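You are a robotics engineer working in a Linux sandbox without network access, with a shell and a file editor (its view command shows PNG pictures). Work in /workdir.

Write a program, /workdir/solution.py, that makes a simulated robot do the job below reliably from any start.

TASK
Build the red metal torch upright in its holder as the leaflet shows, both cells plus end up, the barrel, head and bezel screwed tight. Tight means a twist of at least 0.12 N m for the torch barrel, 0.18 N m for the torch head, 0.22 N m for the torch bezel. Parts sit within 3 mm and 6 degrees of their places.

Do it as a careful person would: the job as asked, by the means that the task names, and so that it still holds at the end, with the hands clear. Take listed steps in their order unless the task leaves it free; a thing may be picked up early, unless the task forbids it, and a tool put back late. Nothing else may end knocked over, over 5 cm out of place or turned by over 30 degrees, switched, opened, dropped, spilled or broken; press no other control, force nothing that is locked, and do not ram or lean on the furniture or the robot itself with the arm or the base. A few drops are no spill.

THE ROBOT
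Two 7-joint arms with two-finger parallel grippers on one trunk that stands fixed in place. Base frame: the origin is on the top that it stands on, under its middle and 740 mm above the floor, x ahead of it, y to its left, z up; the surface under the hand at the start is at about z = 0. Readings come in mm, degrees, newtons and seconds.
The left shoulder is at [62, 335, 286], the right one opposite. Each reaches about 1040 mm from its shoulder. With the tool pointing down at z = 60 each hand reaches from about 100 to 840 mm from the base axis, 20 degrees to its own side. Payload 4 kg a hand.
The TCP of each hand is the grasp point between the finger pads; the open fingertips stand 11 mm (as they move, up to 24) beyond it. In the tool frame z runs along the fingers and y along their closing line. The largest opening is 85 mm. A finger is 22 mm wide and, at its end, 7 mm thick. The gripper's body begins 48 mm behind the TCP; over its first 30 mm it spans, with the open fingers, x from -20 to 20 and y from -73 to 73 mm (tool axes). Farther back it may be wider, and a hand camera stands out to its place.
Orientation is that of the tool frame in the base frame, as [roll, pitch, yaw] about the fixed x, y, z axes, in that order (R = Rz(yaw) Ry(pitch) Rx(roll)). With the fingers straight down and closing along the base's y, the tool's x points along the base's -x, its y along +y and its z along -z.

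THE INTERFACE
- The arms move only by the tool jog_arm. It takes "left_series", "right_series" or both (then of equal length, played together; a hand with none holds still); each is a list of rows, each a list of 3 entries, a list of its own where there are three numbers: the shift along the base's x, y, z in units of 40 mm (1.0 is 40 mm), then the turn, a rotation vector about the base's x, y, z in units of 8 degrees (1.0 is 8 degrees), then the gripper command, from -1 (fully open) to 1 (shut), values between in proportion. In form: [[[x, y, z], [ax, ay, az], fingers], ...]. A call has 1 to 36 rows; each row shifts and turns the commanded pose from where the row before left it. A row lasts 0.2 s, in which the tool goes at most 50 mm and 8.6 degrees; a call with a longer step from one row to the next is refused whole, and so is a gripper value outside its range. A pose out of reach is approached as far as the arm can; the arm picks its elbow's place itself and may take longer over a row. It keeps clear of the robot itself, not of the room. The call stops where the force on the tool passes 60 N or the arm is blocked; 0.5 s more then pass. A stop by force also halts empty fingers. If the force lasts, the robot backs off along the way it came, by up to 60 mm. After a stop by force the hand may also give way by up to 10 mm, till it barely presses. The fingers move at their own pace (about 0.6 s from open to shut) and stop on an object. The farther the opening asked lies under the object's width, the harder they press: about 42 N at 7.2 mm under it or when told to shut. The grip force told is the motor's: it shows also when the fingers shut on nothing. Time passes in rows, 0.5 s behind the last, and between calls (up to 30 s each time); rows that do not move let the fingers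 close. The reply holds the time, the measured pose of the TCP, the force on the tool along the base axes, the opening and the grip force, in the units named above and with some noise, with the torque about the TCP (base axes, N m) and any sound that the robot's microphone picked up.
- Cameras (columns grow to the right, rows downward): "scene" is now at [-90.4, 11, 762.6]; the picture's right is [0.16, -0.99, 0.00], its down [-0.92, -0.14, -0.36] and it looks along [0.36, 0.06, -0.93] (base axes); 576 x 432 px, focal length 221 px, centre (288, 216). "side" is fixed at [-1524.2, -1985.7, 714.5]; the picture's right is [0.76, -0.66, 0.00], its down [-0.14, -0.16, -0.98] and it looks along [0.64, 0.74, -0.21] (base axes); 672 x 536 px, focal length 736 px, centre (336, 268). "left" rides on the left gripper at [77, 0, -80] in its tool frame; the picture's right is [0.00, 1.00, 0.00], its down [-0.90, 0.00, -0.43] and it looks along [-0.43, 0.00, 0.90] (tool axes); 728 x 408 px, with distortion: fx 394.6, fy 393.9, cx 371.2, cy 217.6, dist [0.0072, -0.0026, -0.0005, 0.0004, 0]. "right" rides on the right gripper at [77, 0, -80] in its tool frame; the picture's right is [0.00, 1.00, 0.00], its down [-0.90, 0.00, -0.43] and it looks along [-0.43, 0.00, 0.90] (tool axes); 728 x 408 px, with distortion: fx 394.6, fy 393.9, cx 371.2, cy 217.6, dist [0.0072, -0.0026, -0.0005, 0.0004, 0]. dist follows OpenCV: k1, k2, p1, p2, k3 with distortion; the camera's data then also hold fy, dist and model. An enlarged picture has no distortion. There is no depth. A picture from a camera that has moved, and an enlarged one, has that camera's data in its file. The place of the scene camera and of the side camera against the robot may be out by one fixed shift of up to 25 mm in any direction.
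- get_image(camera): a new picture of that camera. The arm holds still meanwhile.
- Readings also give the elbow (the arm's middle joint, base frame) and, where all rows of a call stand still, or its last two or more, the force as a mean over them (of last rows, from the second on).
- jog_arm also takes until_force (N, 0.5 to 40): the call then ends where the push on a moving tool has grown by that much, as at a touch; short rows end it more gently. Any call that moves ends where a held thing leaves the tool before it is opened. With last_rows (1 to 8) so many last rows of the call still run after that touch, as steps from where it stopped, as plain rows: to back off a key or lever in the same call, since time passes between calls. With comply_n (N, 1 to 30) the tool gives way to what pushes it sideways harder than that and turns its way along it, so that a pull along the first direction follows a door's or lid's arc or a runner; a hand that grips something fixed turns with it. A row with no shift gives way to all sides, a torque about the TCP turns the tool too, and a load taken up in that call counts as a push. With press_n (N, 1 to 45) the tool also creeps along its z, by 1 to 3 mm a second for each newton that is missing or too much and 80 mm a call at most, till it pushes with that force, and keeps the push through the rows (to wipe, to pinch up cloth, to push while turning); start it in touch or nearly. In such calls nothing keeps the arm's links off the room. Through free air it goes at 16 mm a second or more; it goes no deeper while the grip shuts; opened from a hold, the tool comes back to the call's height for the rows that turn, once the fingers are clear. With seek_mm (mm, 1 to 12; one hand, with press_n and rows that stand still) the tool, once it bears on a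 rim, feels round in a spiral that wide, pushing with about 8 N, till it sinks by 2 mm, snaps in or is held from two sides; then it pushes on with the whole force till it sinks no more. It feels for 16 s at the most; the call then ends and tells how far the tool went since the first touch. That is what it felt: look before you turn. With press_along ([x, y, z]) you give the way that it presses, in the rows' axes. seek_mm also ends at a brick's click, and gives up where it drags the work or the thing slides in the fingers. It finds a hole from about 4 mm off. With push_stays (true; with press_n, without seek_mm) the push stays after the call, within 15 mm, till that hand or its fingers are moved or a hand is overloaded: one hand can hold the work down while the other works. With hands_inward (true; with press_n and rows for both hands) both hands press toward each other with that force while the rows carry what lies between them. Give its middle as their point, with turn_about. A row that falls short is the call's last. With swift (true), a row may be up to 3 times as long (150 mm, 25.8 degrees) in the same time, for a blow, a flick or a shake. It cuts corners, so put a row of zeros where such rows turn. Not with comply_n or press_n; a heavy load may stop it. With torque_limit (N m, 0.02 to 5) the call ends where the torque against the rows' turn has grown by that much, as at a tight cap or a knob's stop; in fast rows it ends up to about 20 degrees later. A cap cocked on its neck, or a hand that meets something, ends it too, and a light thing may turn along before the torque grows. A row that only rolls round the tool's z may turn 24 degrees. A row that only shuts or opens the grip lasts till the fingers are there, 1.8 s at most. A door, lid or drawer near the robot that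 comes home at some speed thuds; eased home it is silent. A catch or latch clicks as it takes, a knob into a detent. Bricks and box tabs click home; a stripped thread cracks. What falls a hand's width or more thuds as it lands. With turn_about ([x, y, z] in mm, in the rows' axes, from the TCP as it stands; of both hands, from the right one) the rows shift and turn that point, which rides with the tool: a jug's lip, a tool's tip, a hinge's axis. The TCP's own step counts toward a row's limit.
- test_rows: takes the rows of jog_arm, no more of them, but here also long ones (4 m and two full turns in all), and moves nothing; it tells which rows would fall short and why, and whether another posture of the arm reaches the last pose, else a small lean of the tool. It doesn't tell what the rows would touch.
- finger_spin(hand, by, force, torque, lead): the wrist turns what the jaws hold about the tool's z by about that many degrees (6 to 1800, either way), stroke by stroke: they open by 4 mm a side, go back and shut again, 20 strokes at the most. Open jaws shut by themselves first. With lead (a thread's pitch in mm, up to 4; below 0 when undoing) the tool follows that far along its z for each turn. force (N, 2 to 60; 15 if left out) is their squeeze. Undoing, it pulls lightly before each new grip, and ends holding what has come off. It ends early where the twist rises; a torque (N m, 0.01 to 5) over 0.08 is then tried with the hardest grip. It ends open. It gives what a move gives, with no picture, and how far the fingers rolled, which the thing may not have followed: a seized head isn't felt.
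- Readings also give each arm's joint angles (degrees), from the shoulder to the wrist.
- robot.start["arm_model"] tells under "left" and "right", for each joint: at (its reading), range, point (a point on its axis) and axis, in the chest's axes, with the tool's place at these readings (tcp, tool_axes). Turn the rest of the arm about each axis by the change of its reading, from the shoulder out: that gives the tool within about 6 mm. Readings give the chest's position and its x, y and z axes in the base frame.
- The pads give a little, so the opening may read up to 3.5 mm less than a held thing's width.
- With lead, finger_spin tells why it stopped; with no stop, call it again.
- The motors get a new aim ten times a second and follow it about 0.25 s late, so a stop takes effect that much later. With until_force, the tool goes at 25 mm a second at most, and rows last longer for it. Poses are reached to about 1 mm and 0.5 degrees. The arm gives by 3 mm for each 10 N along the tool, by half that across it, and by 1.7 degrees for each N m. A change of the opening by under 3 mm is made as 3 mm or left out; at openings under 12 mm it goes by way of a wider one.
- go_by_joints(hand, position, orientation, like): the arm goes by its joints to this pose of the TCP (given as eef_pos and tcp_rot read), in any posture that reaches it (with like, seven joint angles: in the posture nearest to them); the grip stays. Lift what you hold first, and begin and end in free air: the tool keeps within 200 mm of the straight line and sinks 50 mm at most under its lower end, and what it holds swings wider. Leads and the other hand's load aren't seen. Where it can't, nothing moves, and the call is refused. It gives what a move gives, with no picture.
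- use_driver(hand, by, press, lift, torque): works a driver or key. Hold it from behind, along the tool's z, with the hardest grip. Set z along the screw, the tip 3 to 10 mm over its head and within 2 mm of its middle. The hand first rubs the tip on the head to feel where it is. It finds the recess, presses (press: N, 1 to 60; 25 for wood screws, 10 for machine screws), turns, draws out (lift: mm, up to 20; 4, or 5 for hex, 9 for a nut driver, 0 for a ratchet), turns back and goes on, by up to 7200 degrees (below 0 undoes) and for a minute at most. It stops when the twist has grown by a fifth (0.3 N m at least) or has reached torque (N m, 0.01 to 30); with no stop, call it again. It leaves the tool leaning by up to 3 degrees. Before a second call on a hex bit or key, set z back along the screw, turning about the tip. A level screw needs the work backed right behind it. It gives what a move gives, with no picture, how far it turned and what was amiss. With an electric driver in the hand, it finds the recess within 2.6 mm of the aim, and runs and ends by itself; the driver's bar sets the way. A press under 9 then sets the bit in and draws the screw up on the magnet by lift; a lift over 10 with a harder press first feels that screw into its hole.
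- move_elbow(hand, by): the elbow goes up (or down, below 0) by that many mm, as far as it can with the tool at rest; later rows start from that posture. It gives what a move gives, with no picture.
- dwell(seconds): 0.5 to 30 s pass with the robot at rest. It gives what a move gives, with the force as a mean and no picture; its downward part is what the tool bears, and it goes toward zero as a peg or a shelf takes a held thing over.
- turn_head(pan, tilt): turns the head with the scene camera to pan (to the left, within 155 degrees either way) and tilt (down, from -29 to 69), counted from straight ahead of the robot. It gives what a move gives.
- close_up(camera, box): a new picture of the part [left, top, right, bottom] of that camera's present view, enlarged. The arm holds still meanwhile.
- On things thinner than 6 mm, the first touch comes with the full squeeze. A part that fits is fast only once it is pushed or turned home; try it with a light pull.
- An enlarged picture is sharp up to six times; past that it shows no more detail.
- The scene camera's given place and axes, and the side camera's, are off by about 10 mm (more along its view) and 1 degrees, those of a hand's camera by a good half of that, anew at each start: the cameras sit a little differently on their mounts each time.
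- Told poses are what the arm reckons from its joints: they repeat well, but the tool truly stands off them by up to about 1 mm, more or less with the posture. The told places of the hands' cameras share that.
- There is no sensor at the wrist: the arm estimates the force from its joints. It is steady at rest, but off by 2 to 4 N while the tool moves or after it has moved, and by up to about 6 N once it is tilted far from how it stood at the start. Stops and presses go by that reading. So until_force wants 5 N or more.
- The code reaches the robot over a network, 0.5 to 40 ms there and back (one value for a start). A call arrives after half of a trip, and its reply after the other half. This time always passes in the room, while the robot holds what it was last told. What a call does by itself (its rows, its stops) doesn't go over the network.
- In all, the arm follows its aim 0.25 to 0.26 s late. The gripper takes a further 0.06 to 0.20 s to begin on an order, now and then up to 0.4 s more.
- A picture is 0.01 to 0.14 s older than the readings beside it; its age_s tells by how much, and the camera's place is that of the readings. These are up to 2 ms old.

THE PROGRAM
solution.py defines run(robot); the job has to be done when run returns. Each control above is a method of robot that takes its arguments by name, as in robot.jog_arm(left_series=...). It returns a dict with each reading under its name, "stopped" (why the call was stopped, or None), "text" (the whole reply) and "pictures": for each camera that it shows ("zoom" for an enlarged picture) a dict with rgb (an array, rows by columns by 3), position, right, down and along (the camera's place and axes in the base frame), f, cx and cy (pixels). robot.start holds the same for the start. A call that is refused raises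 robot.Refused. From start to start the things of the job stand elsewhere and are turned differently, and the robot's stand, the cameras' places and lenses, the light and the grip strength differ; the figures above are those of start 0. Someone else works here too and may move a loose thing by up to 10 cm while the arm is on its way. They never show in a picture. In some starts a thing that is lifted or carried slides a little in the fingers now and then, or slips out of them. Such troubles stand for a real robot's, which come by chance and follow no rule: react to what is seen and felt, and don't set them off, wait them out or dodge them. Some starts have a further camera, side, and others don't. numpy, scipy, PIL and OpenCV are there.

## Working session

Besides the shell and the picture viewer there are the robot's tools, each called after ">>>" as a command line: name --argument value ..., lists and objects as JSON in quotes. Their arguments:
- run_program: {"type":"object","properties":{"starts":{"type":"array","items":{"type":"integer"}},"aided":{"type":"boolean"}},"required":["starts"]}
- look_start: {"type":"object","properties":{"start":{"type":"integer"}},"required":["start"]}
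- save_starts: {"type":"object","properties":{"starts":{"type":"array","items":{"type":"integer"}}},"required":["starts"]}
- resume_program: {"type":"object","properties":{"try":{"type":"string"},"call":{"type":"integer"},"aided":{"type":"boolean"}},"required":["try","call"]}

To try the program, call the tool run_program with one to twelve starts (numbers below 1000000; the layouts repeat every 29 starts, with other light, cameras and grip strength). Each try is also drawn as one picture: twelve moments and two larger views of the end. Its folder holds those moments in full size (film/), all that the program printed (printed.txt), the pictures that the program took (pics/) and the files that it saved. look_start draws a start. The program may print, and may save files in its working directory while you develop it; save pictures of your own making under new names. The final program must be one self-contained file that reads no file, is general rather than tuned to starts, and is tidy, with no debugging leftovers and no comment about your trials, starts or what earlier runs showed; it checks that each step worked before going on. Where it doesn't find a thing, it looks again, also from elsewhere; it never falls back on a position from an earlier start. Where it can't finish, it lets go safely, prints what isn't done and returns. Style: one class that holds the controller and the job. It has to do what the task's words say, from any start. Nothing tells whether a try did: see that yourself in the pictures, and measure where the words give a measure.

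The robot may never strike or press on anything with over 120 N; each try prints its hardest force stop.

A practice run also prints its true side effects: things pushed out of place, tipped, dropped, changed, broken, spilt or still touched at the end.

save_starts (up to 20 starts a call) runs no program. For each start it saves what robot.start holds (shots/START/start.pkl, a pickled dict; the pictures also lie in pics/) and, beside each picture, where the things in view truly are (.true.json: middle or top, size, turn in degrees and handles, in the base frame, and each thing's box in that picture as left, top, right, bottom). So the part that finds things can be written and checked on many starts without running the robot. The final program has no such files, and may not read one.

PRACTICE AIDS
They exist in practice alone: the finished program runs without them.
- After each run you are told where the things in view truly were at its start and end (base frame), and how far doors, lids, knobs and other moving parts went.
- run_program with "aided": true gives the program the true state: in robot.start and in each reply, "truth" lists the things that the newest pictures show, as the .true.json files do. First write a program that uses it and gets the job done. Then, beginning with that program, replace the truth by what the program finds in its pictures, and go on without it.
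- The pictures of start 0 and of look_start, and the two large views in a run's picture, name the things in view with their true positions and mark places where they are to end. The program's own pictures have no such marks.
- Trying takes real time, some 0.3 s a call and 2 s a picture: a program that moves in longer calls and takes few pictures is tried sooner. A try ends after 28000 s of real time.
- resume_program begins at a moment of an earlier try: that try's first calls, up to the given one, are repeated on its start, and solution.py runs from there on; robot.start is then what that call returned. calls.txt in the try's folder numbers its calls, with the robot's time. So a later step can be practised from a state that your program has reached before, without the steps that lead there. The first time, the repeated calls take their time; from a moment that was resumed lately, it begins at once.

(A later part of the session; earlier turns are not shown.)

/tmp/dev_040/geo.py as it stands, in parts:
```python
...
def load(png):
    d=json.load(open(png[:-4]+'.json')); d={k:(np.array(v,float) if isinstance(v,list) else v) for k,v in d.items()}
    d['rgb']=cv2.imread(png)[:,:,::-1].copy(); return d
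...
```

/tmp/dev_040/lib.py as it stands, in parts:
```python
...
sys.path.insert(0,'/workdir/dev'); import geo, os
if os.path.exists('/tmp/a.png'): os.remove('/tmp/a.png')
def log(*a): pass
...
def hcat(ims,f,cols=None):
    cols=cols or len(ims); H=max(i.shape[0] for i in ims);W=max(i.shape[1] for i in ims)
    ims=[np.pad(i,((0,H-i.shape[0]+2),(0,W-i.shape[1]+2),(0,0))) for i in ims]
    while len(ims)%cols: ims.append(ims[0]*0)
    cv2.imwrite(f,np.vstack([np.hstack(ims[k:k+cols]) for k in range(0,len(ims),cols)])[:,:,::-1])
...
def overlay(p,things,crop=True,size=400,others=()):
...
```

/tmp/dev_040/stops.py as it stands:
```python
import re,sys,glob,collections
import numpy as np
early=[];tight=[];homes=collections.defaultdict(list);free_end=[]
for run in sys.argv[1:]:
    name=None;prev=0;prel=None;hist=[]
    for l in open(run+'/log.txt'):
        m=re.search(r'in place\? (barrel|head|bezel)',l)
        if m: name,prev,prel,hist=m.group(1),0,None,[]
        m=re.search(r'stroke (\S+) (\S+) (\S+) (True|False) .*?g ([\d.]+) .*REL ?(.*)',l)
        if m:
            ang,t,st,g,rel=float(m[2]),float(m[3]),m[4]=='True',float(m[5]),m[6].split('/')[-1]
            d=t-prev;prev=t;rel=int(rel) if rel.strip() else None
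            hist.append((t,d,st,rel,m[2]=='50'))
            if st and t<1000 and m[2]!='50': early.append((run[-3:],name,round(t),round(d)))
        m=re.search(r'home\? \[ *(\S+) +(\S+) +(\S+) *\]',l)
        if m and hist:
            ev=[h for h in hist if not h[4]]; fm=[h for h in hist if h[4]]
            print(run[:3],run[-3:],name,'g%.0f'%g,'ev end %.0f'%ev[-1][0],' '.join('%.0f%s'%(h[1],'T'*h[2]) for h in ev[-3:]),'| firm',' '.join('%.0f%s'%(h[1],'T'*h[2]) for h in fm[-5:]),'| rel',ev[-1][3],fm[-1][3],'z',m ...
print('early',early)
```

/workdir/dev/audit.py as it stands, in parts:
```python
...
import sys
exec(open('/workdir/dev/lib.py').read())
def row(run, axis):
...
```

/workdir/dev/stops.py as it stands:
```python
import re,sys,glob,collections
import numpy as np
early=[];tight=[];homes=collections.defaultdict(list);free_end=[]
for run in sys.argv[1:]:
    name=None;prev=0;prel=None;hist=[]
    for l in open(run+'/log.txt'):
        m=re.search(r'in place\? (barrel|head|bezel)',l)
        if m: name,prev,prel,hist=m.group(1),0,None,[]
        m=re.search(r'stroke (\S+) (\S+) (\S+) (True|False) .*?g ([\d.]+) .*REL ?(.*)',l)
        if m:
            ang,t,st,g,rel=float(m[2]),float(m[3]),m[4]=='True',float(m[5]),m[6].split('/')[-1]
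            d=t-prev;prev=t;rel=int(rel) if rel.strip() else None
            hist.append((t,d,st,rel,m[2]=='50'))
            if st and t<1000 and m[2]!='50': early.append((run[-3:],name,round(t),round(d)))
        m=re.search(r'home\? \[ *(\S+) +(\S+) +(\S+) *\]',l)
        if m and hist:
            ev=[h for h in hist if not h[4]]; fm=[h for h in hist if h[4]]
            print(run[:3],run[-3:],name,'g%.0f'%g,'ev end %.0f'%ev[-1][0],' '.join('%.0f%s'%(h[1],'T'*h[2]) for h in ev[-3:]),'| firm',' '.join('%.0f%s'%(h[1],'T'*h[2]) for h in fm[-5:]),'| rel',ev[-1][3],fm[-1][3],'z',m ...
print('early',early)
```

>>> run_program --starts '[186,182,171,172,188,168,177,181,166,167,169,170]' --aided true

```text
start 186: the program ran to its end; ended at 1481 s after 1040 calls; force stops 0; side effects: none; picture: runs/041_start186/film.png
truly, at the start (base frame, mm): tail cap middle [47.0, 639.0, 16.0], turned 26.0 degrees; round cell middle [117.0, 660.0, 25.0], turned -104.0 degrees; round cell middle [210.0, 663.0, 25.0], turned -178.0 degrees; led holder middle [40.0, 104.0, 7.0], turned 110.0 degrees; wide reflector middle [158.0, 120.0, 12.0], turned -166.0 degrees; round lens middle [130.0, 204.0, 5.0], turned -157.0 degrees; torch barrel middle [264.0, 196.0, 16.0], turned 164.0 degrees; torch head middle [294.0, 400.0, 21.0], turned -168.0 degrees; torch bezel middle [221.0, 35.0, 10.0], turned -28.0 degrees; lens carton middle [540.0, 30.0, 45.0], turned -93.0 degrees; leaflet middle [458.0, 377.0, 133.0], turned -86.0 degrees; burnt module middle [245.0, -160.0, 20.0], turned -70.0 degrees; barrel peg middle [245.0, 530.0, 14.0], turned -90.0 degrees; thumb nut middle [175.0, -273.0, 123.0], turned -90.0 degrees; reflector carton middle [535.0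, 715.0, 60.0], turned -88.0 degrees; leaflet middle [494.0, -320.0, 133.0], turned -90.0 degrees
truly, at the end (base frame, mm): tail cap middle [175.0, 380.0, 24.0], turned -151.0 degrees; round cell middle [176.0, 380.0, 64.0], turned -178.0 degrees; round cell middle [176.0, 380.0, 114.0], turned 90.0 degrees; led holder middle [175.0, 380.0, 147.0], turned 49.0 degrees; wide reflector middle [175.0, 380.0, 169.0], turned -118.0 degrees; round lens middle [175.0, 381.0, 180.0], turned -146.0 degrees; torch barrel middle [175.0, 380.0, 88.0], turned -66.0 degrees; torch head middle [175.0, 380.0, 156.0], turned 154.0 degrees; torch bezel middle [175.0, 380.0, 178.0], turned 45.0 degrees
The torch is built.

start 182: the program ran to its end; ended at 1464 s after 1031 calls; force stops 0; side effects: none; picture: runs/041_start182/film.png
truly, at the start (base frame, mm): tail cap middle [288.0, 632.0, 16.0], turned 35.0 degrees; round cell middle [29.0, 619.0, 25.0], turned 24.0 degrees; round cell middle [284.0, 433.0, 25.0], turned 63.0 degrees; led holder middle [55.0, 231.0, 7.0], turned 172.0 degrees; wide reflector middle [63.0, 122.0, 12.0], turned 23.0 degrees; round lens middle [153.0, 255.0, 5.0], turned -1.0 degrees; torch barrel middle [332.0, 296.0, 16.0], turned 40.0 degrees; torch head middle [253.0, 242.0, 21.0], turned -117.0 degrees; torch bezel middle [246.0, 126.0, 10.0], turned 123.0 degrees; lens carton middle [540.0, 30.0, 45.0], turned -93.0 degrees; leaflet middle [481.0, 357.0, 133.0], turned -80.0 degrees; burnt module middle [245.0, -160.0, 20.0], turned -70.0 degrees; barrel peg middle [245.0, 530.0, 14.0], turned -90.0 degrees; reflector carton middle [535.0, 715.0, 60.0], turned -88.0 degrees; thumb nut middle [175.0,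 -273.0, 123.0], turned -90.0 degrees; leaflet middle [494.0, -320.0, 133.0], turned -90.0 degrees
truly, at the end (base frame, mm): tail cap middle [175.0, 380.0, 24.0], turned -90.0 degrees; round cell middle [176.0, 379.0, 64.0], turned -52.0 degrees; round cell middle [174.0, 380.0, 114.0], turned 40.0 degrees; led holder middle [176.0, 380.0, 147.0], turned 167.0 degrees; wide reflector middle [175.0, 380.0, 169.0], turned -28.0 degrees; round lens middle [175.0, 380.0, 180.0], turned -31.0 degrees; torch barrel middle [175.0, 380.0, 88.0], turned -97.0 degrees; torch head middle [175.0, 380.0, 156.0], turned -116.0 degrees; torch bezel middle [175.0, 380.0, 178.0], turned 141.0 degrees
The torch is built.

start 171: the program ran to its end; ended at 1353 s after 934 calls; force stops 0; side effects: none; picture: runs/041_start171/film.png
truly, at the start (base frame, mm): tail cap middle [30.0, 661.0, 16.0], turned 114.0 degrees; round cell middle [65.0, 589.0, 25.0], turned -96.0 degrees; led holder middle [61.0, 453.0, 7.0], turned 70.0 degrees; wide reflector middle [153.0, 54.0, 12.0], turned 103.0 degrees; round lens middle [289.0, 344.0, 5.0], turned -93.0 degrees; torch barrel middle [295.0, 428.0, 16.0], turned 156.0 degrees; torch head middle [325.0, 516.0, 21.0], turned -98.0 degrees; torch bezel middle [312.0, 175.0, 10.0], turned 35.0 degrees; lens carton middle [540.0, 30.0, 45.0], turned -93.0 degrees; leaflet middle [494.0, 380.0, 133.0], turned -90.0 degrees; burnt module middle [245.0, -160.0, 20.0], turned -70.0 degrees; barrel peg middle [245.0, 530.0, 14.0], turned -90.0 degrees; thumb nut middle [175.0, -273.0, 123.0], turned -90.0 degrees; reflector carton middle [535.0, 715.0, 60.0], turned -88.0 degrees; leaflet middle [494.0,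 -320.0, 133.0], turned -90.0 degrees; lantern hood middle [175.0, -320.0, 120.0], turned -90.0 degrees
truly, at the end (base frame, mm): tail cap middle [175.0, 380.0, 24.0], turned -28.0 degrees; round cell middle [175.0, 381.0, 114.0], turned -176.0 degrees; led holder middle [175.0, 379.0, 147.0], turned 58.0 degrees; wide reflector middle [175.0, 380.0, 169.0], turned 161.0 degrees; round lens middle [175.0, 380.0, 180.0], turned -78.0 degrees; torch barrel middle [175.0, 380.0, 88.0], turned 6.0 degrees; torch head middle [175.0, 380.0, 156.0], turned 173.0 degrees; torch bezel middle [175.0, 380.0, 178.0], turned 25.0 degrees
The torch is built.

start 172: the program ran to its end; ended at 1353 s after 1008 calls; force stops 0; side effects: none; picture: runs/041_start172/film.png
truly, at the start (base frame, mm): tail cap middle [70.0, 550.0, 16.0], turned -108.0 degrees; round cell middle [8.0, 440.0, 25.0], turned 59.0 degrees; round cell middle [280.0, 494.0, 25.0], turned 153.0 degrees; led holder middle [25.0, 137.0, 7.0], turned -129.0 degrees; wide reflector middle [45.0, 196.0, 12.0], turned -95.0 degrees; round lens middle [223.0, 54.0, 5.0], turned 135.0 degrees; torch barrel middle [314.0, 147.0, 16.0], turned 56.0 degrees; torch head middle [337.0, 377.0, 21.0], turned 40.0 degrees; torch bezel middle [312.0, 86.0, 10.0], turned -159.0 degrees; reflector carton middle [535.0, 615.0, 60.0], turned -88.0 degrees; lens carton middle [540.0, -70.0, 45.0], turned -93.0 degrees; leaflet middle [514.0, 266.0, 133.0], turned -90.0 degrees; barrel peg middle [245.0, 430.0, 14.0], turned -90.0 degrees; burnt module middle [245.0, -260.0, 20.0], turned -70.0 degrees
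truly, at the end (base frame, mm): tail cap middle [175.0, 280.0, 24.0], turned -148.0 degrees; round cell middle [175.0, 280.0, 114.0], turned 64.0 degrees; round cell middle [174.0, 280.0, 64.0], turned 52.0 degrees; led holder middle [176.0, 280.0, 147.0], turned -149.0 degrees; wide reflector middle [175.0, 280.0, 169.0], turned 9.0 degrees; round lens middle [175.0, 280.0, 180.0], turned 118.0 degrees; torch barrel middle [175.0, 280.0, 88.0], turned -38.0 degrees; torch head middle [175.0, 280.0, 156.0], turned -62.0 degrees; torch bezel middle [175.0, 280.0, 178.0], turned 136.0 degrees
The torch is built.

start 188: the program ran to its end; ended at 1408 s after 923 calls; force stops 0; side effects: none; picture: runs/041_start188/film.png
truly, at the start (base frame, mm): tail cap middle [314.0, -313.0, 16.0], turned -52.0 degrees; round cell middle [277.0, -527.0, 25.0], turned 107.0 degrees; round cell middle [197.0, -596.0, 25.0], turned 163.0 degrees; led holder middle [302.0, -167.0, 7.0], turned 95.0 degrees; wide reflector middle [205.0, -187.0, 12.0], turned -37.0 degrees; round lens middle [133.0, 38.0, 5.0], turned -75.0 degrees; torch barrel middle [23.0, -190.0, 16.0], turned -78.0 degrees; torch head middle [188.0, -438.0, 21.0], turned -167.0 degrees; torch bezel middle [115.0, -120.0, 10.0], turned 174.0 degrees; thumb nut middle [175.0, 323.0, 123.0], turned 90.0 degrees; burnt module middle [105.0, 210.0, 20.0], turned 110.0 degrees
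truly, at the end (base frame, mm): tail cap middle [175.0, -330.0, 24.0], turned -87.0 degrees; round cell middle [175.0, -329.0, 114.0], turned -112.0 degrees; round cell middle [176.0, -330.0, 64.0], turned -46.0 degrees; led holder middle [175.0, -330.0, 147.0], turned 93.0 degrees; wide reflector middle [175.0, -330.0, 169.0], turned -34.0 degrees; round lens middle [175.0, -330.0, 180.0], turned -19.0 degrees; torch barrel middle [175.0, -330.0, 88.0], turned -137.0 degrees; torch head middle [175.0, -330.0, 156.0], turned -168.0 degrees; torch bezel middle [175.0, -330.0, 178.0], turned 172.0 degrees
The torch is built.

start 168: the program ran to its end; ended at 1656 s after 1042 calls; force stops 0; side effects: none; picture: runs/041_start168/film.png
truly, at the start (base frame, mm): tail cap middle [156.0, -627.0, 16.0], turned 167.0 degrees; round cell middle [264.0, -464.0, 25.0], turned -91.0 degrees; round cell middle [159.0, -542.0, 25.0], turned -85.0 degrees; led holder middle [337.0, -286.0, 7.0], turned -159.0 degrees; wide reflector middle [310.0, -82.0, 12.0], turned 34.0 degrees; round lens middle [252.0, -163.0, 5.0], turned -62.0 degrees; torch barrel middle [38.0, -189.0, 16.0], turned -63.0 degrees; torch head middle [133.0, -126.0, 21.0], turned -31.0 degrees; torch bezel middle [196.0, 26.0, 10.0], turned -117.0 degrees
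truly, at the end (base frame, mm): tail cap middle [175.0, -330.0, 24.0], turned 92.0 degrees; round cell middle [176.0, -330.0, 114.0], turned -46.0 degrees; round cell middle [174.0, -330.0, 64.0], turned 41.0 degrees; led holder middle [175.0, -330.0, 147.0], turned -146.0 degrees; wide reflector middle [175.0, -330.0, 169.0], turned 80.0 degrees; round lens middle [175.0, -330.0, 180.0], turned -72.0 degrees; torch barrel middle [175.0, -330.0, 88.0], turned 87.0 degrees; torch head middle [175.0, -330.0, 156.0], turned -60.0 degrees; torch bezel middle [175.0, -330.0, 178.0], turned 1.0 degrees
The torch is built.

start 177: the program ran to its end; ended at 1158 s after 848 calls; force stops 0; side effects: none; picture: runs/041_start177/film.png
truly, at the start (base frame, mm): tail cap middle [80.0, -142.0, 16.0], turned 57.0 degrees; round cell middle [189.0, 254.0, 25.0], turned 74.0 degrees; round cell middle [250.0, 229.0, 25.0], turned 103.0 degrees; led holder middle [139.0, -113.0, 7.0], turned 178.0 degrees; wide reflector middle [300.0, -182.0, 12.0], turned -171.0 degrees; round lens middle [13.0, -182.0, 5.0], turned -101.0 degrees; torch barrel middle [160.0, 102.0, 66.0], turned -112.0 degrees; torch head middle [357.0, -278.0, 21.0], turned -152.0 degrees; torch bezel middle [272.0, 17.0, 10.0], turned -53.0 degrees; leaflet middle [467.0, -14.0, 133.0], turned -90.0 degrees; reflector carton middle [535.0, 315.0, 60.0], turned -88.0 degrees; lens carton middle [540.0, -370.0, 45.0], turned -93.0 degrees; barrel peg middle [160.0, 102.0, 14.0], turned -112.0 degrees
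truly, at the end (base frame, mm): tail cap middle [175.0, -20.0, 24.0], turned 87.0 degrees; round cell middle [174.0, -20.0, 64.0], turned 26.0 degrees; round cell middle [175.0, -20.0, 114.0], turned 141.0 degrees; led holder middle [175.0, -20.0, 147.0], turned 169.0 degrees; wide reflector middle [175.0, -20.0, 169.0], turned 151.0 degrees; round lens middle [175.0, -20.0, 180.0], turned -104.0 degrees; torch barrel middle [175.0, -20.0, 88.0], turned -105.0 degrees; torch head middle [175.0, -20.0, 156.0], turned 126.0 degrees; torch bezel middle [175.0, -20.0, 178.0], turned -79.0 degrees
The torch is built.

start 181: the program ran to its end; ended at 1339 s after 915 calls; force stops 0; side effects: none; picture: runs/041_start181/film.png
truly, at the start (base frame, mm): tail cap middle [353.0, 213.0, 16.0], turned 31.0 degrees; round cell middle [135.0, 233.0, 25.0], turned -115.0 degrees; round cell middle [238.0, 326.0, 25.0], turned 47.0 degrees; led holder middle [52.0, 80.0, 7.0], turned 154.0 degrees; wide reflector middle [291.0, -248.0, 12.0], turned 132.0 degrees; round lens middle [371.0, -249.0, 5.0], turned -83.0 degrees; torch barrel middle [185.0, 405.0, 16.0], turned -155.0 degrees; torch head middle [277.0, -148.0, 21.0], turned 42.0 degrees; torch bezel middle [260.0, 30.0, 10.0], turned 144.0 degrees; reflector carton middle [535.0, 415.0, 60.0], turned -88.0 degrees; leaflet middle [509.0, 66.0, 133.0], turned -87.0 degrees; barrel peg middle [245.0, 230.0, 14.0], turned -90.0 degrees; lens carton middle [540.0, -270.0, 45.0], turned -93.0 degrees
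truly, at the end (base frame, mm): tail cap middle [175.0, 80.0, 24.0], turned 32.0 degrees; round cell middle [175.0, 80.0, 114.0], turned -113.0 degrees; round cell middle [176.0, 79.0, 64.0], turned 87.0 degrees; led holder middle [175.0, 81.0, 147.0], turned 157.0 degrees; wide reflector middle [175.0, 80.0, 169.0], turned 89.0 degrees; round lens middle [175.0, 80.0, 180.0], turned -39.0 degrees; torch barrel middle [175.0, 80.0, 88.0], turned -91.0 degrees; torch head middle [175.0, 80.0, 156.0], turned 1.0 degrees; torch bezel middle [175.0, 80.0, 178.0], turned 114.0 degrees
The torch is built.

start 166: the program ran to its end; ended at 1431 s after 918 calls; force stops 0; side effects: none; picture: runs/041_start166/film.png
truly, at the start (base frame, mm): tail cap middle [128.0, 150.0, 16.0], turned -14.0 degrees; round cell middle [238.0, -117.0, 25.0], turned -114.0 degrees; round cell middle [62.0, -87.0, 25.0], turned -149.0 degrees; led holder middle [246.0, 294.0, 7.0], turned 69.0 degrees; wide reflector middle [217.0, 53.0, 12.0], turned 162.0 degrees; round lens middle [205.0, 375.0, 5.0], turned 71.0 degrees; torch barrel middle [138.0, -74.0, 21.0], turned 86.0 degrees; torch head middle [149.0, 232.0, 21.0], turned -102.0 degrees; torch bezel middle [35.0, 96.0, 10.0], turned 97.0 degrees; barrel peg middle [143.0, -119.0, 14.0], turned 88.0 degrees
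truly, at the end (base frame, mm): tail cap middle [125.0, 20.0, 24.0], turned 27.0 degrees; round cell middle [125.0, 21.0, 64.0], turned -165.0 degrees; round cell middle [125.0, 20.0, 114.0], turned -128.0 degrees; led holder middle [125.0, 20.0, 147.0], turned 118.0 degrees; wide reflector middle [125.0, 20.0, 169.0], turned 151.0 degrees; round lens middle [125.0, 20.0, 180.0], turned 134.0 degrees; torch barrel middle [125.0, 20.0, 88.0], turned 87.0 degrees; torch head middle [125.0, 20.0, 156.0], turned -114.0 degrees; torch bezel middle [125.0, 20.0, 178.0], turned 58.0 degrees
The torch is built.

start 167: the program ran to its end; ended at 1229 s after 846 calls; force stops 0; side effects: none; picture: runs/041_start167/film.png
truly, at the start (base frame, mm): tail cap middle [106.0, -160.0, 16.0], turned 46.0 degrees; round cell middle [112.0, 131.0, 25.0], turned -170.0 degrees; round cell middle [140.0, 245.0, 25.0], turned 87.0 degrees; led holder middle [41.0, -180.0, 7.0], turned -82.0 degrees; wide reflector middle [173.0, -223.0, 12.0], turned -93.0 degrees; round lens middle [279.0, -4.0, 5.0], turned -169.0 degrees; torch barrel middle [312.0, -159.0, 16.0], turned -54.0 degrees; torch head middle [328.0, 144.0, 21.0], turned 90.0 degrees; torch bezel middle [206.0, -148.0, 10.0], turned 99.0 degrees; leaflet middle [503.0, -47.0, 133.0], turned -94.0 degrees; lens carton middle [540.0, -370.0, 45.0], turned -93.0 degrees; thumb nut middle [175.0, -673.0, 123.0], turned -90.0 degrees; leaflet middle [494.0, -720.0, 133.0], turned -90.0 degrees; burnt module middle [245.0, -560.0, 20.0], turned -70.0 degrees; lantern hood middle [175.0, -720.0, 120.0], turned -90.0 degrees; lantern globe middle [175.0, -720.0, 78.0], turned -90.0 degrees
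truly, at the end (base frame, mm): tail cap middle [175.0, -20.0, 24.0], turned 88.0 degrees; round cell middle [175.0, -20.0, 64.0], turned -172.0 degrees; round cell middle [175.0, -20.0, 114.0], turned 111.0 degrees; led holder middle [175.0, -20.0, 147.0], turned -72.0 degrees; wide reflector middle [175.0, -20.0, 169.0], turned -100.0 degrees; round lens middle [175.0, -20.0, 180.0], turned -163.0 degrees; torch barrel middle [175.0, -20.0, 88.0], turned 119.0 degrees; torch head middle [175.0, -20.0, 156.0], turned 71.0 degrees; torch bezel middle [175.0, -20.0, 178.0], turned 64.0 degrees
The torch is built.

start 169: the program ran to its end; ended at 1475 s after 965 calls; force stops 0; side effects: none; picture: runs/041_start169/film.png
truly, at the start (base frame, mm): tail cap middle [205.0, 407.0, 16.0], turned 84.0 degrees; round cell middle [121.0, 270.0, 25.0], turned 129.0 degrees; round cell middle [282.0, 295.0, 25.0], turned -31.0 degrees; led holder middle [75.0, -97.0, 7.0], turned -74.0 degrees; wide reflector middle [21.0, -165.0, 12.0], turned 55.0 degrees; round lens middle [131.0, -194.0, 5.0], turned 27.0 degrees; torch barrel middle [270.0, 364.0, 16.0], turned -172.0 degrees; torch head middle [147.0, -64.0, 21.0], turned -16.0 degrees; torch bezel middle [305.0, -2.0, 10.0], turned 173.0 degrees; leaflet middle [472.0, 54.0, 133.0], turned -91.0 degrees; reflector carton middle [535.0, 415.0, 60.0], turned -88.0 degrees; barrel peg middle [245.0, 230.0, 14.0], turned -90.0 degrees; lens carton middle [540.0, -270.0, 45.0], turned -93.0 degrees
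truly, at the end (base frame, mm): tail cap middle [175.0, 80.0, 24.0], turned 88.0 degrees; round cell middle [175.0, 80.0, 114.0], turned 107.0 degrees; round cell middle [175.0, 80.0, 64.0], turned -7.0 degrees; led holder middle [175.0, 80.0, 147.0], turned -76.0 degrees; wide reflector middle [175.0, 80.0, 169.0], turned 48.0 degrees; round lens middle [175.0, 80.0, 180.0], turned 7.0 degrees; torch barrel middle [175.0, 80.0, 88.0], turned -104.0 degrees; torch head middle [175.0, 80.0, 156.0], turned -39.0 degrees; torch bezel middle [175.0, 80.0, 178.0], turned 131.0 degrees
The torch is built.

start 170: the program ran to its end; ended at 1206 s after 845 calls; force stops 0; side effects: none; picture: runs/041_start170/film.png
truly, at the start (base frame, mm): tail cap middle [169.0, 184.0, 16.0], turned 73.0 degrees; round cell middle [43.0, 176.0, 25.0], turned 69.0 degrees; round cell middle [337.0, 124.0, 25.0], turned -95.0 degrees; led holder middle [-6.0, -99.0, 7.0], turned 72.0 degrees; wide reflector middle [107.0, -124.0, 12.0], turned -137.0 degrees; round lens middle [341.0, 29.0, 5.0], turned -85.0 degrees; torch barrel middle [194.0, -51.0, 16.0], turned -93.0 degrees; torch head middle [274.0, 29.0, 21.0], turned 82.0 degrees; torch bezel middle [326.0, -123.0, 10.0], turned 149.0 degrees; reflector carton middle [535.0, 365.0, 60.0], turned -88.0 degrees; leaflet middle [500.0, 14.0, 133.0], turned -91.0 degrees; lens carton middle [540.0, -320.0, 45.0], turned -93.0 degrees; barrel peg middle [245.0, 180.0, 14.0], turned -90.0 degrees
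truly, at the end (base frame, mm): tail cap middle [175.0, 30.0, 24.0], turned 89.0 degrees; round cell middle [176.0, 30.0, 114.0], turned 44.0 degrees; round cell middle [174.0, 30.0, 64.0], turned -119.0 degrees; led holder middle [175.0, 30.0, 147.0], turned 177.0 degrees; wide reflector middle [175.0, 30.0, 169.0], turned -135.0 degrees; round lens middle [174.0, 31.0, 180.0], turned -114.0 degrees; torch barrel middle [175.0, 30.0, 88.0], turned -46.0 degrees; torch head middle [175.0, 30.0, 156.0], turned 41.0 degrees; torch bezel middle [175.0, 30.0, 178.0], turned 152.0 degrees
The torch is built.
```

```bash
cd /workdir; python3 dev/stops.py runs/041_* | cut -c1-150; for d in runs/041_*; do echo "== $d"; grep "PRINT\|!!\|sought\|levelled\|Traceback\|plan drag" $d/log.txt | grep -v "torque grew\|down and tight" | cut -c1-130 | sed 's/^\[[0-9 ]*\] //' | uniq -c | head -14; done
```

```text
run 166 barrel g27 ev end 1112 110 18T 24T | firm 50 50 50 50 50 | rel -1 -1 z 0.71
run 166 head g27 ev end 1113 110 37T 6T | firm 50 50 50 25T 49 | rel 19 20 z -0.27
run 166 bezel g27 ev end 1109 110 10T 30T | firm 11T 10T 10T 12T 50 | rel 12 19 z -0.26
run 167 barrel g30 ev end 1116 110 24T 22T | firm 49 49 49 50 50 | rel 0 -1 z -0.37
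run 167 head g31 ev end 1096 110 18T 8T | firm 49 17T 49 12T 50 | rel 5 11 z -0.46
run 167 bezel g31 ev end 1098 109 23T 5T | firm 13T 25T 22T 21T 19T | rel 14 20 z -0.26
run 168 barrel g40 ev end 1118 109 25T 23T | firm 50 22T 49 19T 50 | rel 0 0 z -0.97
run 168 head g40 ev end 1107 59 29T 8T | firm 24T 21T 8T 22T 5T | rel 25 25 z -0.13
run 168 bezel g39 ev end 1103 109 28T 6T | firm 9T 16T 12T 6T 12T | rel 19 25 z -0.4
run 169 barrel g21 ev end 1097 12T 10T 6T | firm 49 50 50 50 50 | rel 0 0 z 1.49
run 169 head g21 ev end 1122 111 36T 16T | firm 49 49 49 50 49 | rel 13 14 z -0.8
run 169 bezel g21 ev end 1119 110 26T 23T | firm 50 50 50 50 50 | rel 13 14 z -0.19
run 170 barrel g28 ev end 1097 109 19T 9T | firm 50 19T 50 50 49 | rel -2 0 z 2.32
run 170 head g28 ev end 1111 109 38T 3T | firm 50 50 50 49 50 | rel 18 26 z -0.25
run 170 bezel g29 ev end 1122 6T 12T 35T | firm 20T 22T 20T 19T 46T | rel 18 19 z -0.05
run 171 barrel g43 ev end 1108 120T 17T 23T | firm 50 49 18T 31T 8T | rel 0 0 z 2.63
run 171 head g43 ev end 1117 40 21T 6T | firm 11T 19T 7T 32T 11T | rel 24 37 z -0.12
run 171 bezel g42 ev end 1105 111 31T 4T | firm 6T 7T 10T 10T 12T | rel 23 26 z 0.39
run 172 barrel g43 ev end 1096 103T 22T 10T | firm 14T 11T 12T 26T 15T | rel -3 -1 z 3.72
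run 172 head g43 ev end 1107 109 27T 10T | firm 9T 21T 7T 22T 21T | rel 20 32 z -0.28
run 172 bezel g42 ev end 1103 4T 7T 22T | firm 6T 13T 12T 13T 6T | rel 16 29 z 0.32
run 177 barrel g38 ev end 1106 10T 7T 18T | firm 49 7T 50 50 50 | rel 0 0 z 1.35
run 177 head g38 ev end 1110 110 37T 3T | firm 26T 20T 19T 18T 22T | rel 32 33 z 0.
run 177 bezel g38 ev end 1111 111 30T 11T | firm 23T 2T 18T 19T 49 | rel 20 22 z 0.15
run 181 barrel g35 ev end 1112 20T 3T 20T | firm 49 49 49 49 49 | rel 0 1 z 1.67
run 181 head g34 ev end 1104 110 27T 7T | firm 11T 48T 22T 48T 42T | rel 18 23 z 0.35
run 181 bezel g35 ev end 1099 109 14T 16T | firm 12T 12T 11T 10T 12T | rel 10 19 z 0.14
run 182 barrel g30 ev end 1102 110 16T 16T | firm 49 50 50 50 49 | rel 0 0 z 1.8
run 182 head g30 ev end 1111 115 26T 14T | firm 43T 25T 31T 12T 41T | rel 20 23 z -0.01
run 182 bezel g30 ev end 1111 6T 11T 24T | firm 12T 12T 8T 23T 14T | rel 19 21 z -0.14
run 186 barrel g20 ev end 1443 3T 40 24T | firm 50 50 50 50 50 | rel 0 0 z 1.25
run 186 head g20 ev end 1152 40 14T 28T | firm 50 50 50 50 49 | rel 17 18 z -0.15
run 186 bezel g21 ev end 1134 9T 16T 39 | firm 49 49 49 50 49 | rel 16 17 z -0.28
run 188 barrel g24 ev end 1104 109 23T 11T | firm 50 50 50 50 50 | rel 0 -1 z 1.3
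run 188 head g23 ev end 1120 100 25T 24T | firm 49 49 49 50 11T | rel 16 26 z 0.01
run 188 bezel g23 ev end 1115 3T 17T 25T | firm 49 47T 49 28T 9T | rel 16 19 z -0.27
early []
== runs/041_start166
      1 PRINT the barrel has moved [([300.0, 254.0], -6.0, -60.0, 90)]
== runs/041_start167
      3 PRINT no clear way for the left arm 
      1 PRINT the barrel is not where it was [([281.0, -88.0], 0.0, 106.0, 0)]
== runs/041_start168
      1 PRINT the cap does not sit in the fingers as it should [([219.0, -625.0], 0.0, 169.0, 0)]
      1 !! jog_arm ['stopped in row 6 (left hand): the held thing left the tool; the commanded pose is now the measured one']
      1 PRINT the bezel has slid in the fingers [([166.0, -51.0], 0.0, 51.0, 180)]
== runs/041_start169
      2 PRINT there is less room round the cap than it seemed [([205.0, 407.0], 0.0, 84.0, 0)]
      1 PRINT the barrel has slid in the fingers [([255.0, 360.0], -3.0, 90.0, 88)]
      1 !! jog_arm ['stopped in row 1 (right hand): the held thing left the tool; the commanded pose is now the measured one']
      1 PRINT the barrel is not where it was [([308.0, 197.0], -6.0, 104.0, 90)]
== runs/041_start170
      1 !! jog_arm ['stopped in row 3 (right hand): it sank and bears again, or is held from two sides; the commanded pose is now
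      1 sought ('stopped in row 3 (right hand): it sank and bears again, or is held from two sides; the commanded pose is now the
== runs/041_start171
      1 PRINT the cell does not sit in the fingers as it should [([105.0, 554.0], 0.0, -99.0, 0), ([179.0, 597.0], 0.0, 70.0, 0)
      3 PRINT go_by_joints was refused: it found no way there; nothing moved 
      1 PRINT the left arm is not let through 
== runs/041_start172
      1 PRINT the arm has no room left to turn the head [([175.0, 280.0], 137.0, -30.0, 0)]
      1 PRINT the arm has no room left to turn the bezel [([175.0, 280.0], 171.0, -74.0, 0)]
      1 PRINT the arm has no room left to turn the bezel [([175.0, 280.0], 171.0, 166.0, 0)]
      1 PRINT the arm has no room left to turn the bezel [([175.0, 280.0], 170.0, 46.0, 0)]
      1 PRINT the arm has no room left to turn the bezel [([175.0, 280.0], 170.0, -74.0, 0)]
      1 PRINT the arm has no room left to turn the bezel [([175.0, 280.0], 169.0, 166.0, 0)]
      1 PRINT the arm has no room left to turn the bezel [([175.0, 280.0], 169.0, 46.0, 0)]
      1 PRINT the arm has no room left to turn the bezel [([175.0, 280.0], 168.0, -74.0, 0)]
      1 PRINT the arm has no room left to turn the bezel [([175.0, 280.0], 168.0, 177.0, 0)]
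== runs/041_start177
      1 !! jog_arm ['stopped in row 3 (right hand): it sank and bears again, or is held from two sides; the commanded pose is no
      1 sought ('stopped in row 3 (right hand): it sank and bears again, or is held from two sides; the commanded pose is now th
      1 PRINT the cell does not go into its place [([179.0, -23.0], 157.0, 37.0, 6), ([250.0, 229.0], 0.0, 103.0, 0)]
== runs/041_start181
      1 !! jog_arm ['stopped in row 3 (right hand): it sank and bears again, or is held from two sides; the commanded pose is no
      1 sought ('stopped in row 3 (right hand): it sank and bears again, or is held from two sides; the commanded pose is now th
      1 sought (None, ["right joints allow a turn about the tool's z of: [200.0, -240.0]", 'the right tool went since the first 
== runs/041_start182
      1 PRINT the barrel is not where it was [([160.0, 138.0], 0.0, -66.0, 0)]
      1 PRINT the arm has no room left to turn the head [([175.0, 380.0], 135.0, -108.0, 0)]
      1 PRINT the arm has no room left to turn the bezel [([175.0, 380.0], 171.0, -72.0, 0)]
      1 PRINT the arm has no room left to turn the bezel [([175.0, 380.0], 171.0, 167.0, 0)]
      1 PRINT the arm has no room left to turn the bezel [([175.0, 380.0], 170.0, 48.0, 0)]
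      1 PRINT the arm has no room left to turn the bezel [([175.0, 380.0], 170.0, -72.0, 0)]
      1 PRINT the arm has no room left to turn the bezel [([175.0, 380.0], 169.0, 168.0, 0)]
      1 PRINT the arm has no room left to turn the bezel [([175.0, 380.0], 169.0, 48.0, 0)]
      1 PRINT the arm has no room left to turn the bezel [([175.0, 380.0], 168.0, -72.0, 0)]
      1 PRINT the arm has no room left to turn the bezel [([175.0, 380.0], 168.0, 178.0, 0)]
== runs/041_start186
      1 PRINT the cap does not sit in the fingers as it should [([-20.0, 711.0], 0.0, 28.0, 0)]
      1 PRINT the barrel does not get tight [([175.0, 380.0], 30.0, -66.0, 0)]
      1 PRINT the arm has no room left to turn the head [([175.0, 380.0], 138.0, 179.0, 0)]
      1 PRINT the arm has no room left to turn the head [([175.0, 380.0], 135.0, -171.0, 0)]
      1 !! jog_arm ['stopped in row 1 (left hand): the held thing left the tool; the commanded pose is now the measured one']
      1 PRINT the left hand was stopped on its way 
== runs/041_start188
      1 PRINT the cell has slid in the fingers [([277.0, -527.0], 0.0, 107.0, 0), ([234.0, -345.0], 173.0, -53.0, 1)]
```

```bash
cd /workdir; grep "stroke\|PRINT\|!!" runs/041_start186/log.txt | grep -v "torque grew" | cut -c1-175 | sed -n 1,32p; grep -n -B4 -A8 "left hand was stopped" runs/041_start186/log.txt | cut -c1-200; cat runs/0[34]*/log.txt | grep "gripped barrel" | sed 's/.* g //' | sort -n | head -12 | tr '\n' ' '
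```

```text
[84 236] PRINT the cap does not sit in the fingers as it should [([-20.0, 711.0], 0.0, 28.0, 0)]
[224 467] strokes left 36 160.00 65.50 REL +0
[242 488] stroke 50.00 120.00 119.94 False  w 32.3 g 21.0 ('p [183.2 379.  141.6] F [ 5.1  1.1 -0.1] T [-0.12  0.8   0.17] w 32.3 g 20.8', None) REL 
[249 498] stroke 120.00 120.00 240.10 False  w 32.3 g 20.6 ('p [180.7 373.6 141.3] F [ 6.   2.3 -0.4] T [-0.02  0.82  0.27] w 32.3 g 20.5', None) REL 
[256 510] stroke 120.00 120.00 360.10 False  w 32.3 g 21.3 ('p [180.3 374.2 140.7] F [5.2 1.  0.2] T [-0.17  0.87  0.26] w 32.3 g 20.6', None) REL 
[263 521] stroke 120.00 120.00 480.04 False  w 32.3 g 21.0 ('p [180.3 374.5 140.6] F [ 5.5 -0.4 -0.2] T [-0.03  0.81  0.22] w 32.3 g 20.6', None) REL 
[270 533] stroke 120.00 120.00 600.10 False  w 32.3 g 20.4 ('p [179.5 374.4 140.8] F [ 5.5  0.6 -0.5] T [-0.1   0.93  0.34] w 32.3 g 21.1', None) REL 
[277 545] stroke 120.00 120.00 720.13 False  w 32.3 g 20.6 ('p [180.6 375.1 139.3] F [ 4.8 -0.8 -1. ] T [-0.13  0.85  0.36] w 32.3 g 20.8', None) REL 
[284 556] stroke 120.00 120.00 839.94 False  w 32.3 g 21.3 ('p [179.7 375.  139.4] F [ 5.4  0.  -0.1] T [-0.16  0.84  0.22] w 32.3 g 20.7', None) REL 
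[291 568] stroke 120.00 120.00 960.10 False  w 32.3 g 20.9 ('p [180.1 374.5 137.9] F [ 5.8 -0.4 -0.4] T [-0.11  0.86  0.23] w 32.3 g 20.8', None) REL 
[299 581] stroke 120.00 109.90 1069.76 False  w 32.3 g 21.0 ('p [179.7 374.8 137.6] F [5.6 0.7 0.1] T [-0.19  0.77  0.38] w 32.3 g 20.3', None) REL -13
[307 589] stroke 120.00 40.00 1109.44 False  w 32.3 g 20.8 ('p [180.5 374.4 137.7] F [4.5 0.2 0.2] T [-0.27  0.76  0.43] w 32.3 g 20.7', None) REL +1
[315 597] stroke 120.00 40.00 1149.27 False  w 31.9 g 21.1 ('p [179.3 374.9 138. ] F [3.9 1.9 0.1] T [-0.1   0.88  0.47] w 32.3 g 20.5', None) REL +0
[330 610] stroke 120.00 40.00 1192.71 False  w 32.3 g 20.8 ('p [179.1 374.2 137.9] F [4.5 0.4 0.5] T [0.04 0.85 0.24] w 31.9 g 20.4', None) REL +1
[338 619] stroke 120.00 40.00 1232.57 False  w 31.9 g 20.9 ('p [179.6 374.3 137.6] F [ 6.  -0.9 -0.3] T [-0.13  0.74  0.32] w 31.9 g 20.8', None) REL +1
[354 635] stroke 120.00 40.00 1296.39 False  w 31.9 g 20.8 ('p [178.5 376.5 138.5] F [ 2.5  1.9 -0.5] T [-0.02  0.99  0.53] w 32.3 g 20.3', None) REL +1
[362 643] stroke 120.00 40.00 1335.93 False  w 31.9 g 20.6 ('p [180.4 375.8 138.3] F [ 2.6  0.7 -0.4] T [-0.1   0.97  0.48] w 32.3 g 20.5', None) REL +0
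[365 645] PRINT the barrel does not get tight [([175.0, 380.0], 30.0, -66.0, 0)]
[366 645] strokes left 36 160.00 65.90 REL +0
[385 663] stroke 70.00 40.00 1375.99 False  w 32.3 g 20.5 ('p [182.8 379.  138.2] F [ 4.   1.  -1.7] T [-0.13  0.84  0.44] w 31.9 g 20.5', None) REL +1
[399 674] stroke 120.00 40.00 1418.85 False  w 32.3 g 20.9 ('p [179.8 374.3 138.2] F [ 4.  -0.6 -0.3] T [0.08 0.72 0.07] w 31.9 g 20.7', None) REL +1
[415 690] stroke 120.00 50 1492.12 False  w 31.9 g 20.6 ('p [178.6 374.6 137.8] F [ 4.2  1.  -0.7] T [-0.02  0.68  0.4 ] w 31.9 g 20.7', None) REL +0
[423 699] stroke 120.00 50 1541.65 False  w 32.3 g 21.1 ('p [178.3 375.1 138.2] F [4.6 3.1 2.4] T [-0.11  0.85  0.64] w 31.9 g 21.1', None) REL +1
[431 708] stroke 120.00 50 1591.23 False  w 32.3 g 20.7 ('p [178.5 375.6 137.6] F [2.9 1.1 2.9] T [-0.14  0.88  0.62] w 31.9 g 20.7', None) REL +0
[439 716] stroke 120.00 50 1641.10 False  w 31.9 g 21.0 ('p [179.6 373.7 137.1] F [ 4.9  0.1 -0.3] T [0.15 0.89 0.31] w 31.9 g 20.7', None) REL +0
[447 725] stroke 120.00 50 1690.65 False  w 32.3 g 20.5 ('p [177.8 375.7 138.1] F [2.7 0.9 4.4] T [0.   0.72 0.46] w 31.9 g 20.7', None) REL +0
[453 730] PRINT the barrel is down and tight after 1691 degrees of strokes [([175.0, 380.0], 30.0, -64.0, 0)]
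[600 918] strokes left 36 170.00 65.94 REL +0/+0
[619 941] stroke 70.00 120.00 119.80 False  w 45.1 g 21.3 ('p [179.9 377.8 177.9] F [ 5.1  1.8 -1. ] T [-0.23  0.78  0.26] w 45.1 g 21.0', None) REL 
[626 952] stroke 120.00 120.00 239.98 False  w 46.4 g 20.5 ('p [178.9 375.6 177.6] F [ 6.4 -0.3  0. ] T [-0.06  0.87  0.33] w 46.4 g 20.8', None) REL 
[633 964] stroke 120.00 120.00 360.26 False  w 46.0 g 20.7 ('p [178.4 374.2 176.2] F [ 6.3  1.3 -0.6] T [-0.07  0.88  0.32] w 46.0 g 21.1', None) REL 
[636 966] PRINT the arm has no room left to turn the head [([175.0, 380.0], 138.0, 179.0, 0)]
194-[793 1157]    in hand [-0.   -0.02  0.01] fit 0.94 42.90
195-[797 1162]    in hand [-0.28 -0.29  2.3 ] fit 0.91 42.00
196-[798 1162]    measure head [-0.43 -0.3  -0.2 ] lean 0.0 fit 0.99 like 0.48
197-[800 1165] !! jog_arm ['stopped in row 1 (left hand): the held thing left the tool; the commanded pose is now the measured one']
198:[800 1165] PRINT the left hand was stopped on its way 
199-[800 1165] checkpoint 800
200-[808 1185]       guess 0 -> lean 2 low 153.6 fit 0.45 like 1.76 patches 1.59 merit 1.01
201-[809 1185]    study reflector [173.63 381.3  153.92] [-1.76  1.41 -3.58] lean 2.2 fit 0.45 like 1.76 [([170.0, 379.0], 153.0, -116.0, 23)]
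202-[809 1185] checkpoint 809
203-[809 1185] plan lens left 24 5.53 64.76 seat
204-[812 1191]    measure lens [-0.64  0.82 -0.38] lean 0.0 fit 1.00 like 2.11
205-[817 1194]    measure lens [-0.11  0.19 -0.35] lean 0.0 fit 1.00 like 2.00
206-[822 1203] gripped lens p [133.5 201.8  28.6] F [4.  0.1 0.5] T [-0.08  0.65  0.08] w 43.6 g 20.0
20.0 20.8 21.0 21.2 21.2 21.2 21.4 21.9 22.0 22.0 22.4 22.6 
```

```bash
cd /workdir; sed -n 206,232p runs/041_start186/log.txt | cut -c1-190; cat > /tmp/t.py <<'E'
exec(open('/workdir/dev/lib.py').read())
ims=[]
for f in sorted(glob.glob('/workdir/runs/041_start186/k*.pkl'),key=lambda f:int(f.split('/k')[-1][:-4])):
    p,T,c,tag=pickle.load(open(f,'rb'))
    if 805<=c<=850 and T[0].at[2]>140 and abs(T[0].at[1]-380)<20:
        im=overlay(p,T,size=260,others=tag); cv2.putText(im,'%d %s'%(c,f[-7:-4]),(3,30),0,.5,(255,255,0)); ims.append(im)
hcat(ims,'/tmp/a.png',6)
E
python3 /tmp/t.py; cat runs/0[34]*/log.txt | grep "study reflector" | awk '{print}' | grep " 15[0-9]\.[0-9]* *\] \[" | sed 's/.*lean/lean/' | cut -c1-100 | head -30
```

```text
[822 1203] gripped lens p [133.5 201.8  28.6] F [4.  0.1 0.5] T [-0.08  0.65  0.08] w 43.6 g 20.0
[823 1203]    in hand [-0.46 -0.04  0.49] fit 0.88 43.60
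[825 1205]    in hand [0.02 0.1  0.72] fit 0.90 43.60
[828 1210]    in hand [-0.25  0.08  0.36] fit 0.89 43.10
[829 1210]    measure reflector [-1.46 -0.09  0.27] lean 0.0 fit 0.55 like 2.05
[833 1213]    in hand [-0.05  0.08  0.28] fit 0.90 43.10
[838 1219] lowered lens [174.68 380.29 175.36] p [178.  378.3 204.1] F [3.4 0.9 2.2] T [-0.24  0.58  0.12] w 43.6 g 19.8
[842 1222]    measure lens [ 1.63  0.51 -0.89] lean 0.8 fit 1.00 like 0.96
[843 1222] in place? lens [ 1.63  0.51 -0.89] [([175.0, 380.0], 175.0, -142.0, 0)]
[843 1222] checkpoint 843
[843 1222] plan bezel left 24 6.03 61.86 seat
[847 1230]    measure bezel [1.06 0.76 0.13] lean 0.0 fit 0.75 like 1.94
[852 1232]    measure bezel [-0.24  0.31  0.09] lean 0.0 fit 0.92 like 1.70
[857 1241] gripped bezel p [220.4  32.5  27.9] F [ 1.8 -0.8  1.1] T [ 0.04  0.33 -0.05] w 51.3 g 20.4
[858 1241]    in hand [-0.93  0.36  0.23] fit 0.80 51.30
[860 1243]    in hand [-0.23 -0.25  0.03] fit 0.81 50.80
[863 1247]    in hand [-1.29 -0.56 -0.23] fit 0.80 50.80
[864 1247]    measure lens [-0.16  0.16 -0.29] lean 0.0 fit 1.00 like 0.84
[868 1250]    in hand [ 0.5  -0.56 -1.31] fit 0.61 50.80
[873 1258] lowered bezel [175.12 380.79 172.44] p [177.7 379.2 200.5] F [3.9 1.2 1.2] T [-0.32  0.56  0.14] w 50.8 g 20.1
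[877 1262]    measure bezel [ 0.52  0.24 -0.33] lean 0.6 fit 0.97 like 1.95
[878 1262] in place? bezel [ 0.52  0.24 -0.33] [([175.0, 380.0], 172.0, 67.0, 0)]
[878 1262] checkpoint 878
[879 1262] strokes left 36 150.00 74.85 REL +0/+18/+0
[882 1268]    measure bezel [0.18 0.18 0.08] lean 0.0 fit 0.89 like 1.61
[887 1271]    measure bezel [-0.68 -0.47 -0.16] lean 0.0 fit 1.00 like 1.71
[898 1288] stroke 80.00 120.00 119.84 False  w 50.8 g 20.6 ('p [178.8 376.2 192.6] F [ 5.6  1.2 -0.5] T [-0.2   0.82  0.32] w 50.4 g 21.1', None) REL 
lean 0.7 fit 0.15 like -1.39 [([171.0, -28.0], -16.0, -153.0, 56)]
lean 0.7 fit 0.12 like -1.83 [([171.0, -28.0], -16.0, -153.0, 56)]
lean 0.1 fit 0.12 like -1.50 [([235.0, -199.0], 0.0, -88.0, 180)]
lean 1.0 fit 0.12 like -1.91 [([235.0, -199.0], 0.0, -88.0, 180)]
lean 0.7 fit 0.98 like 1.97 [([175.0, 30.0], 157.0, -141.0, 0)]
lean 2.2 fit 0.45 like 1.76 [([170.0, 379.0], 153.0, -116.0, 23)]
```

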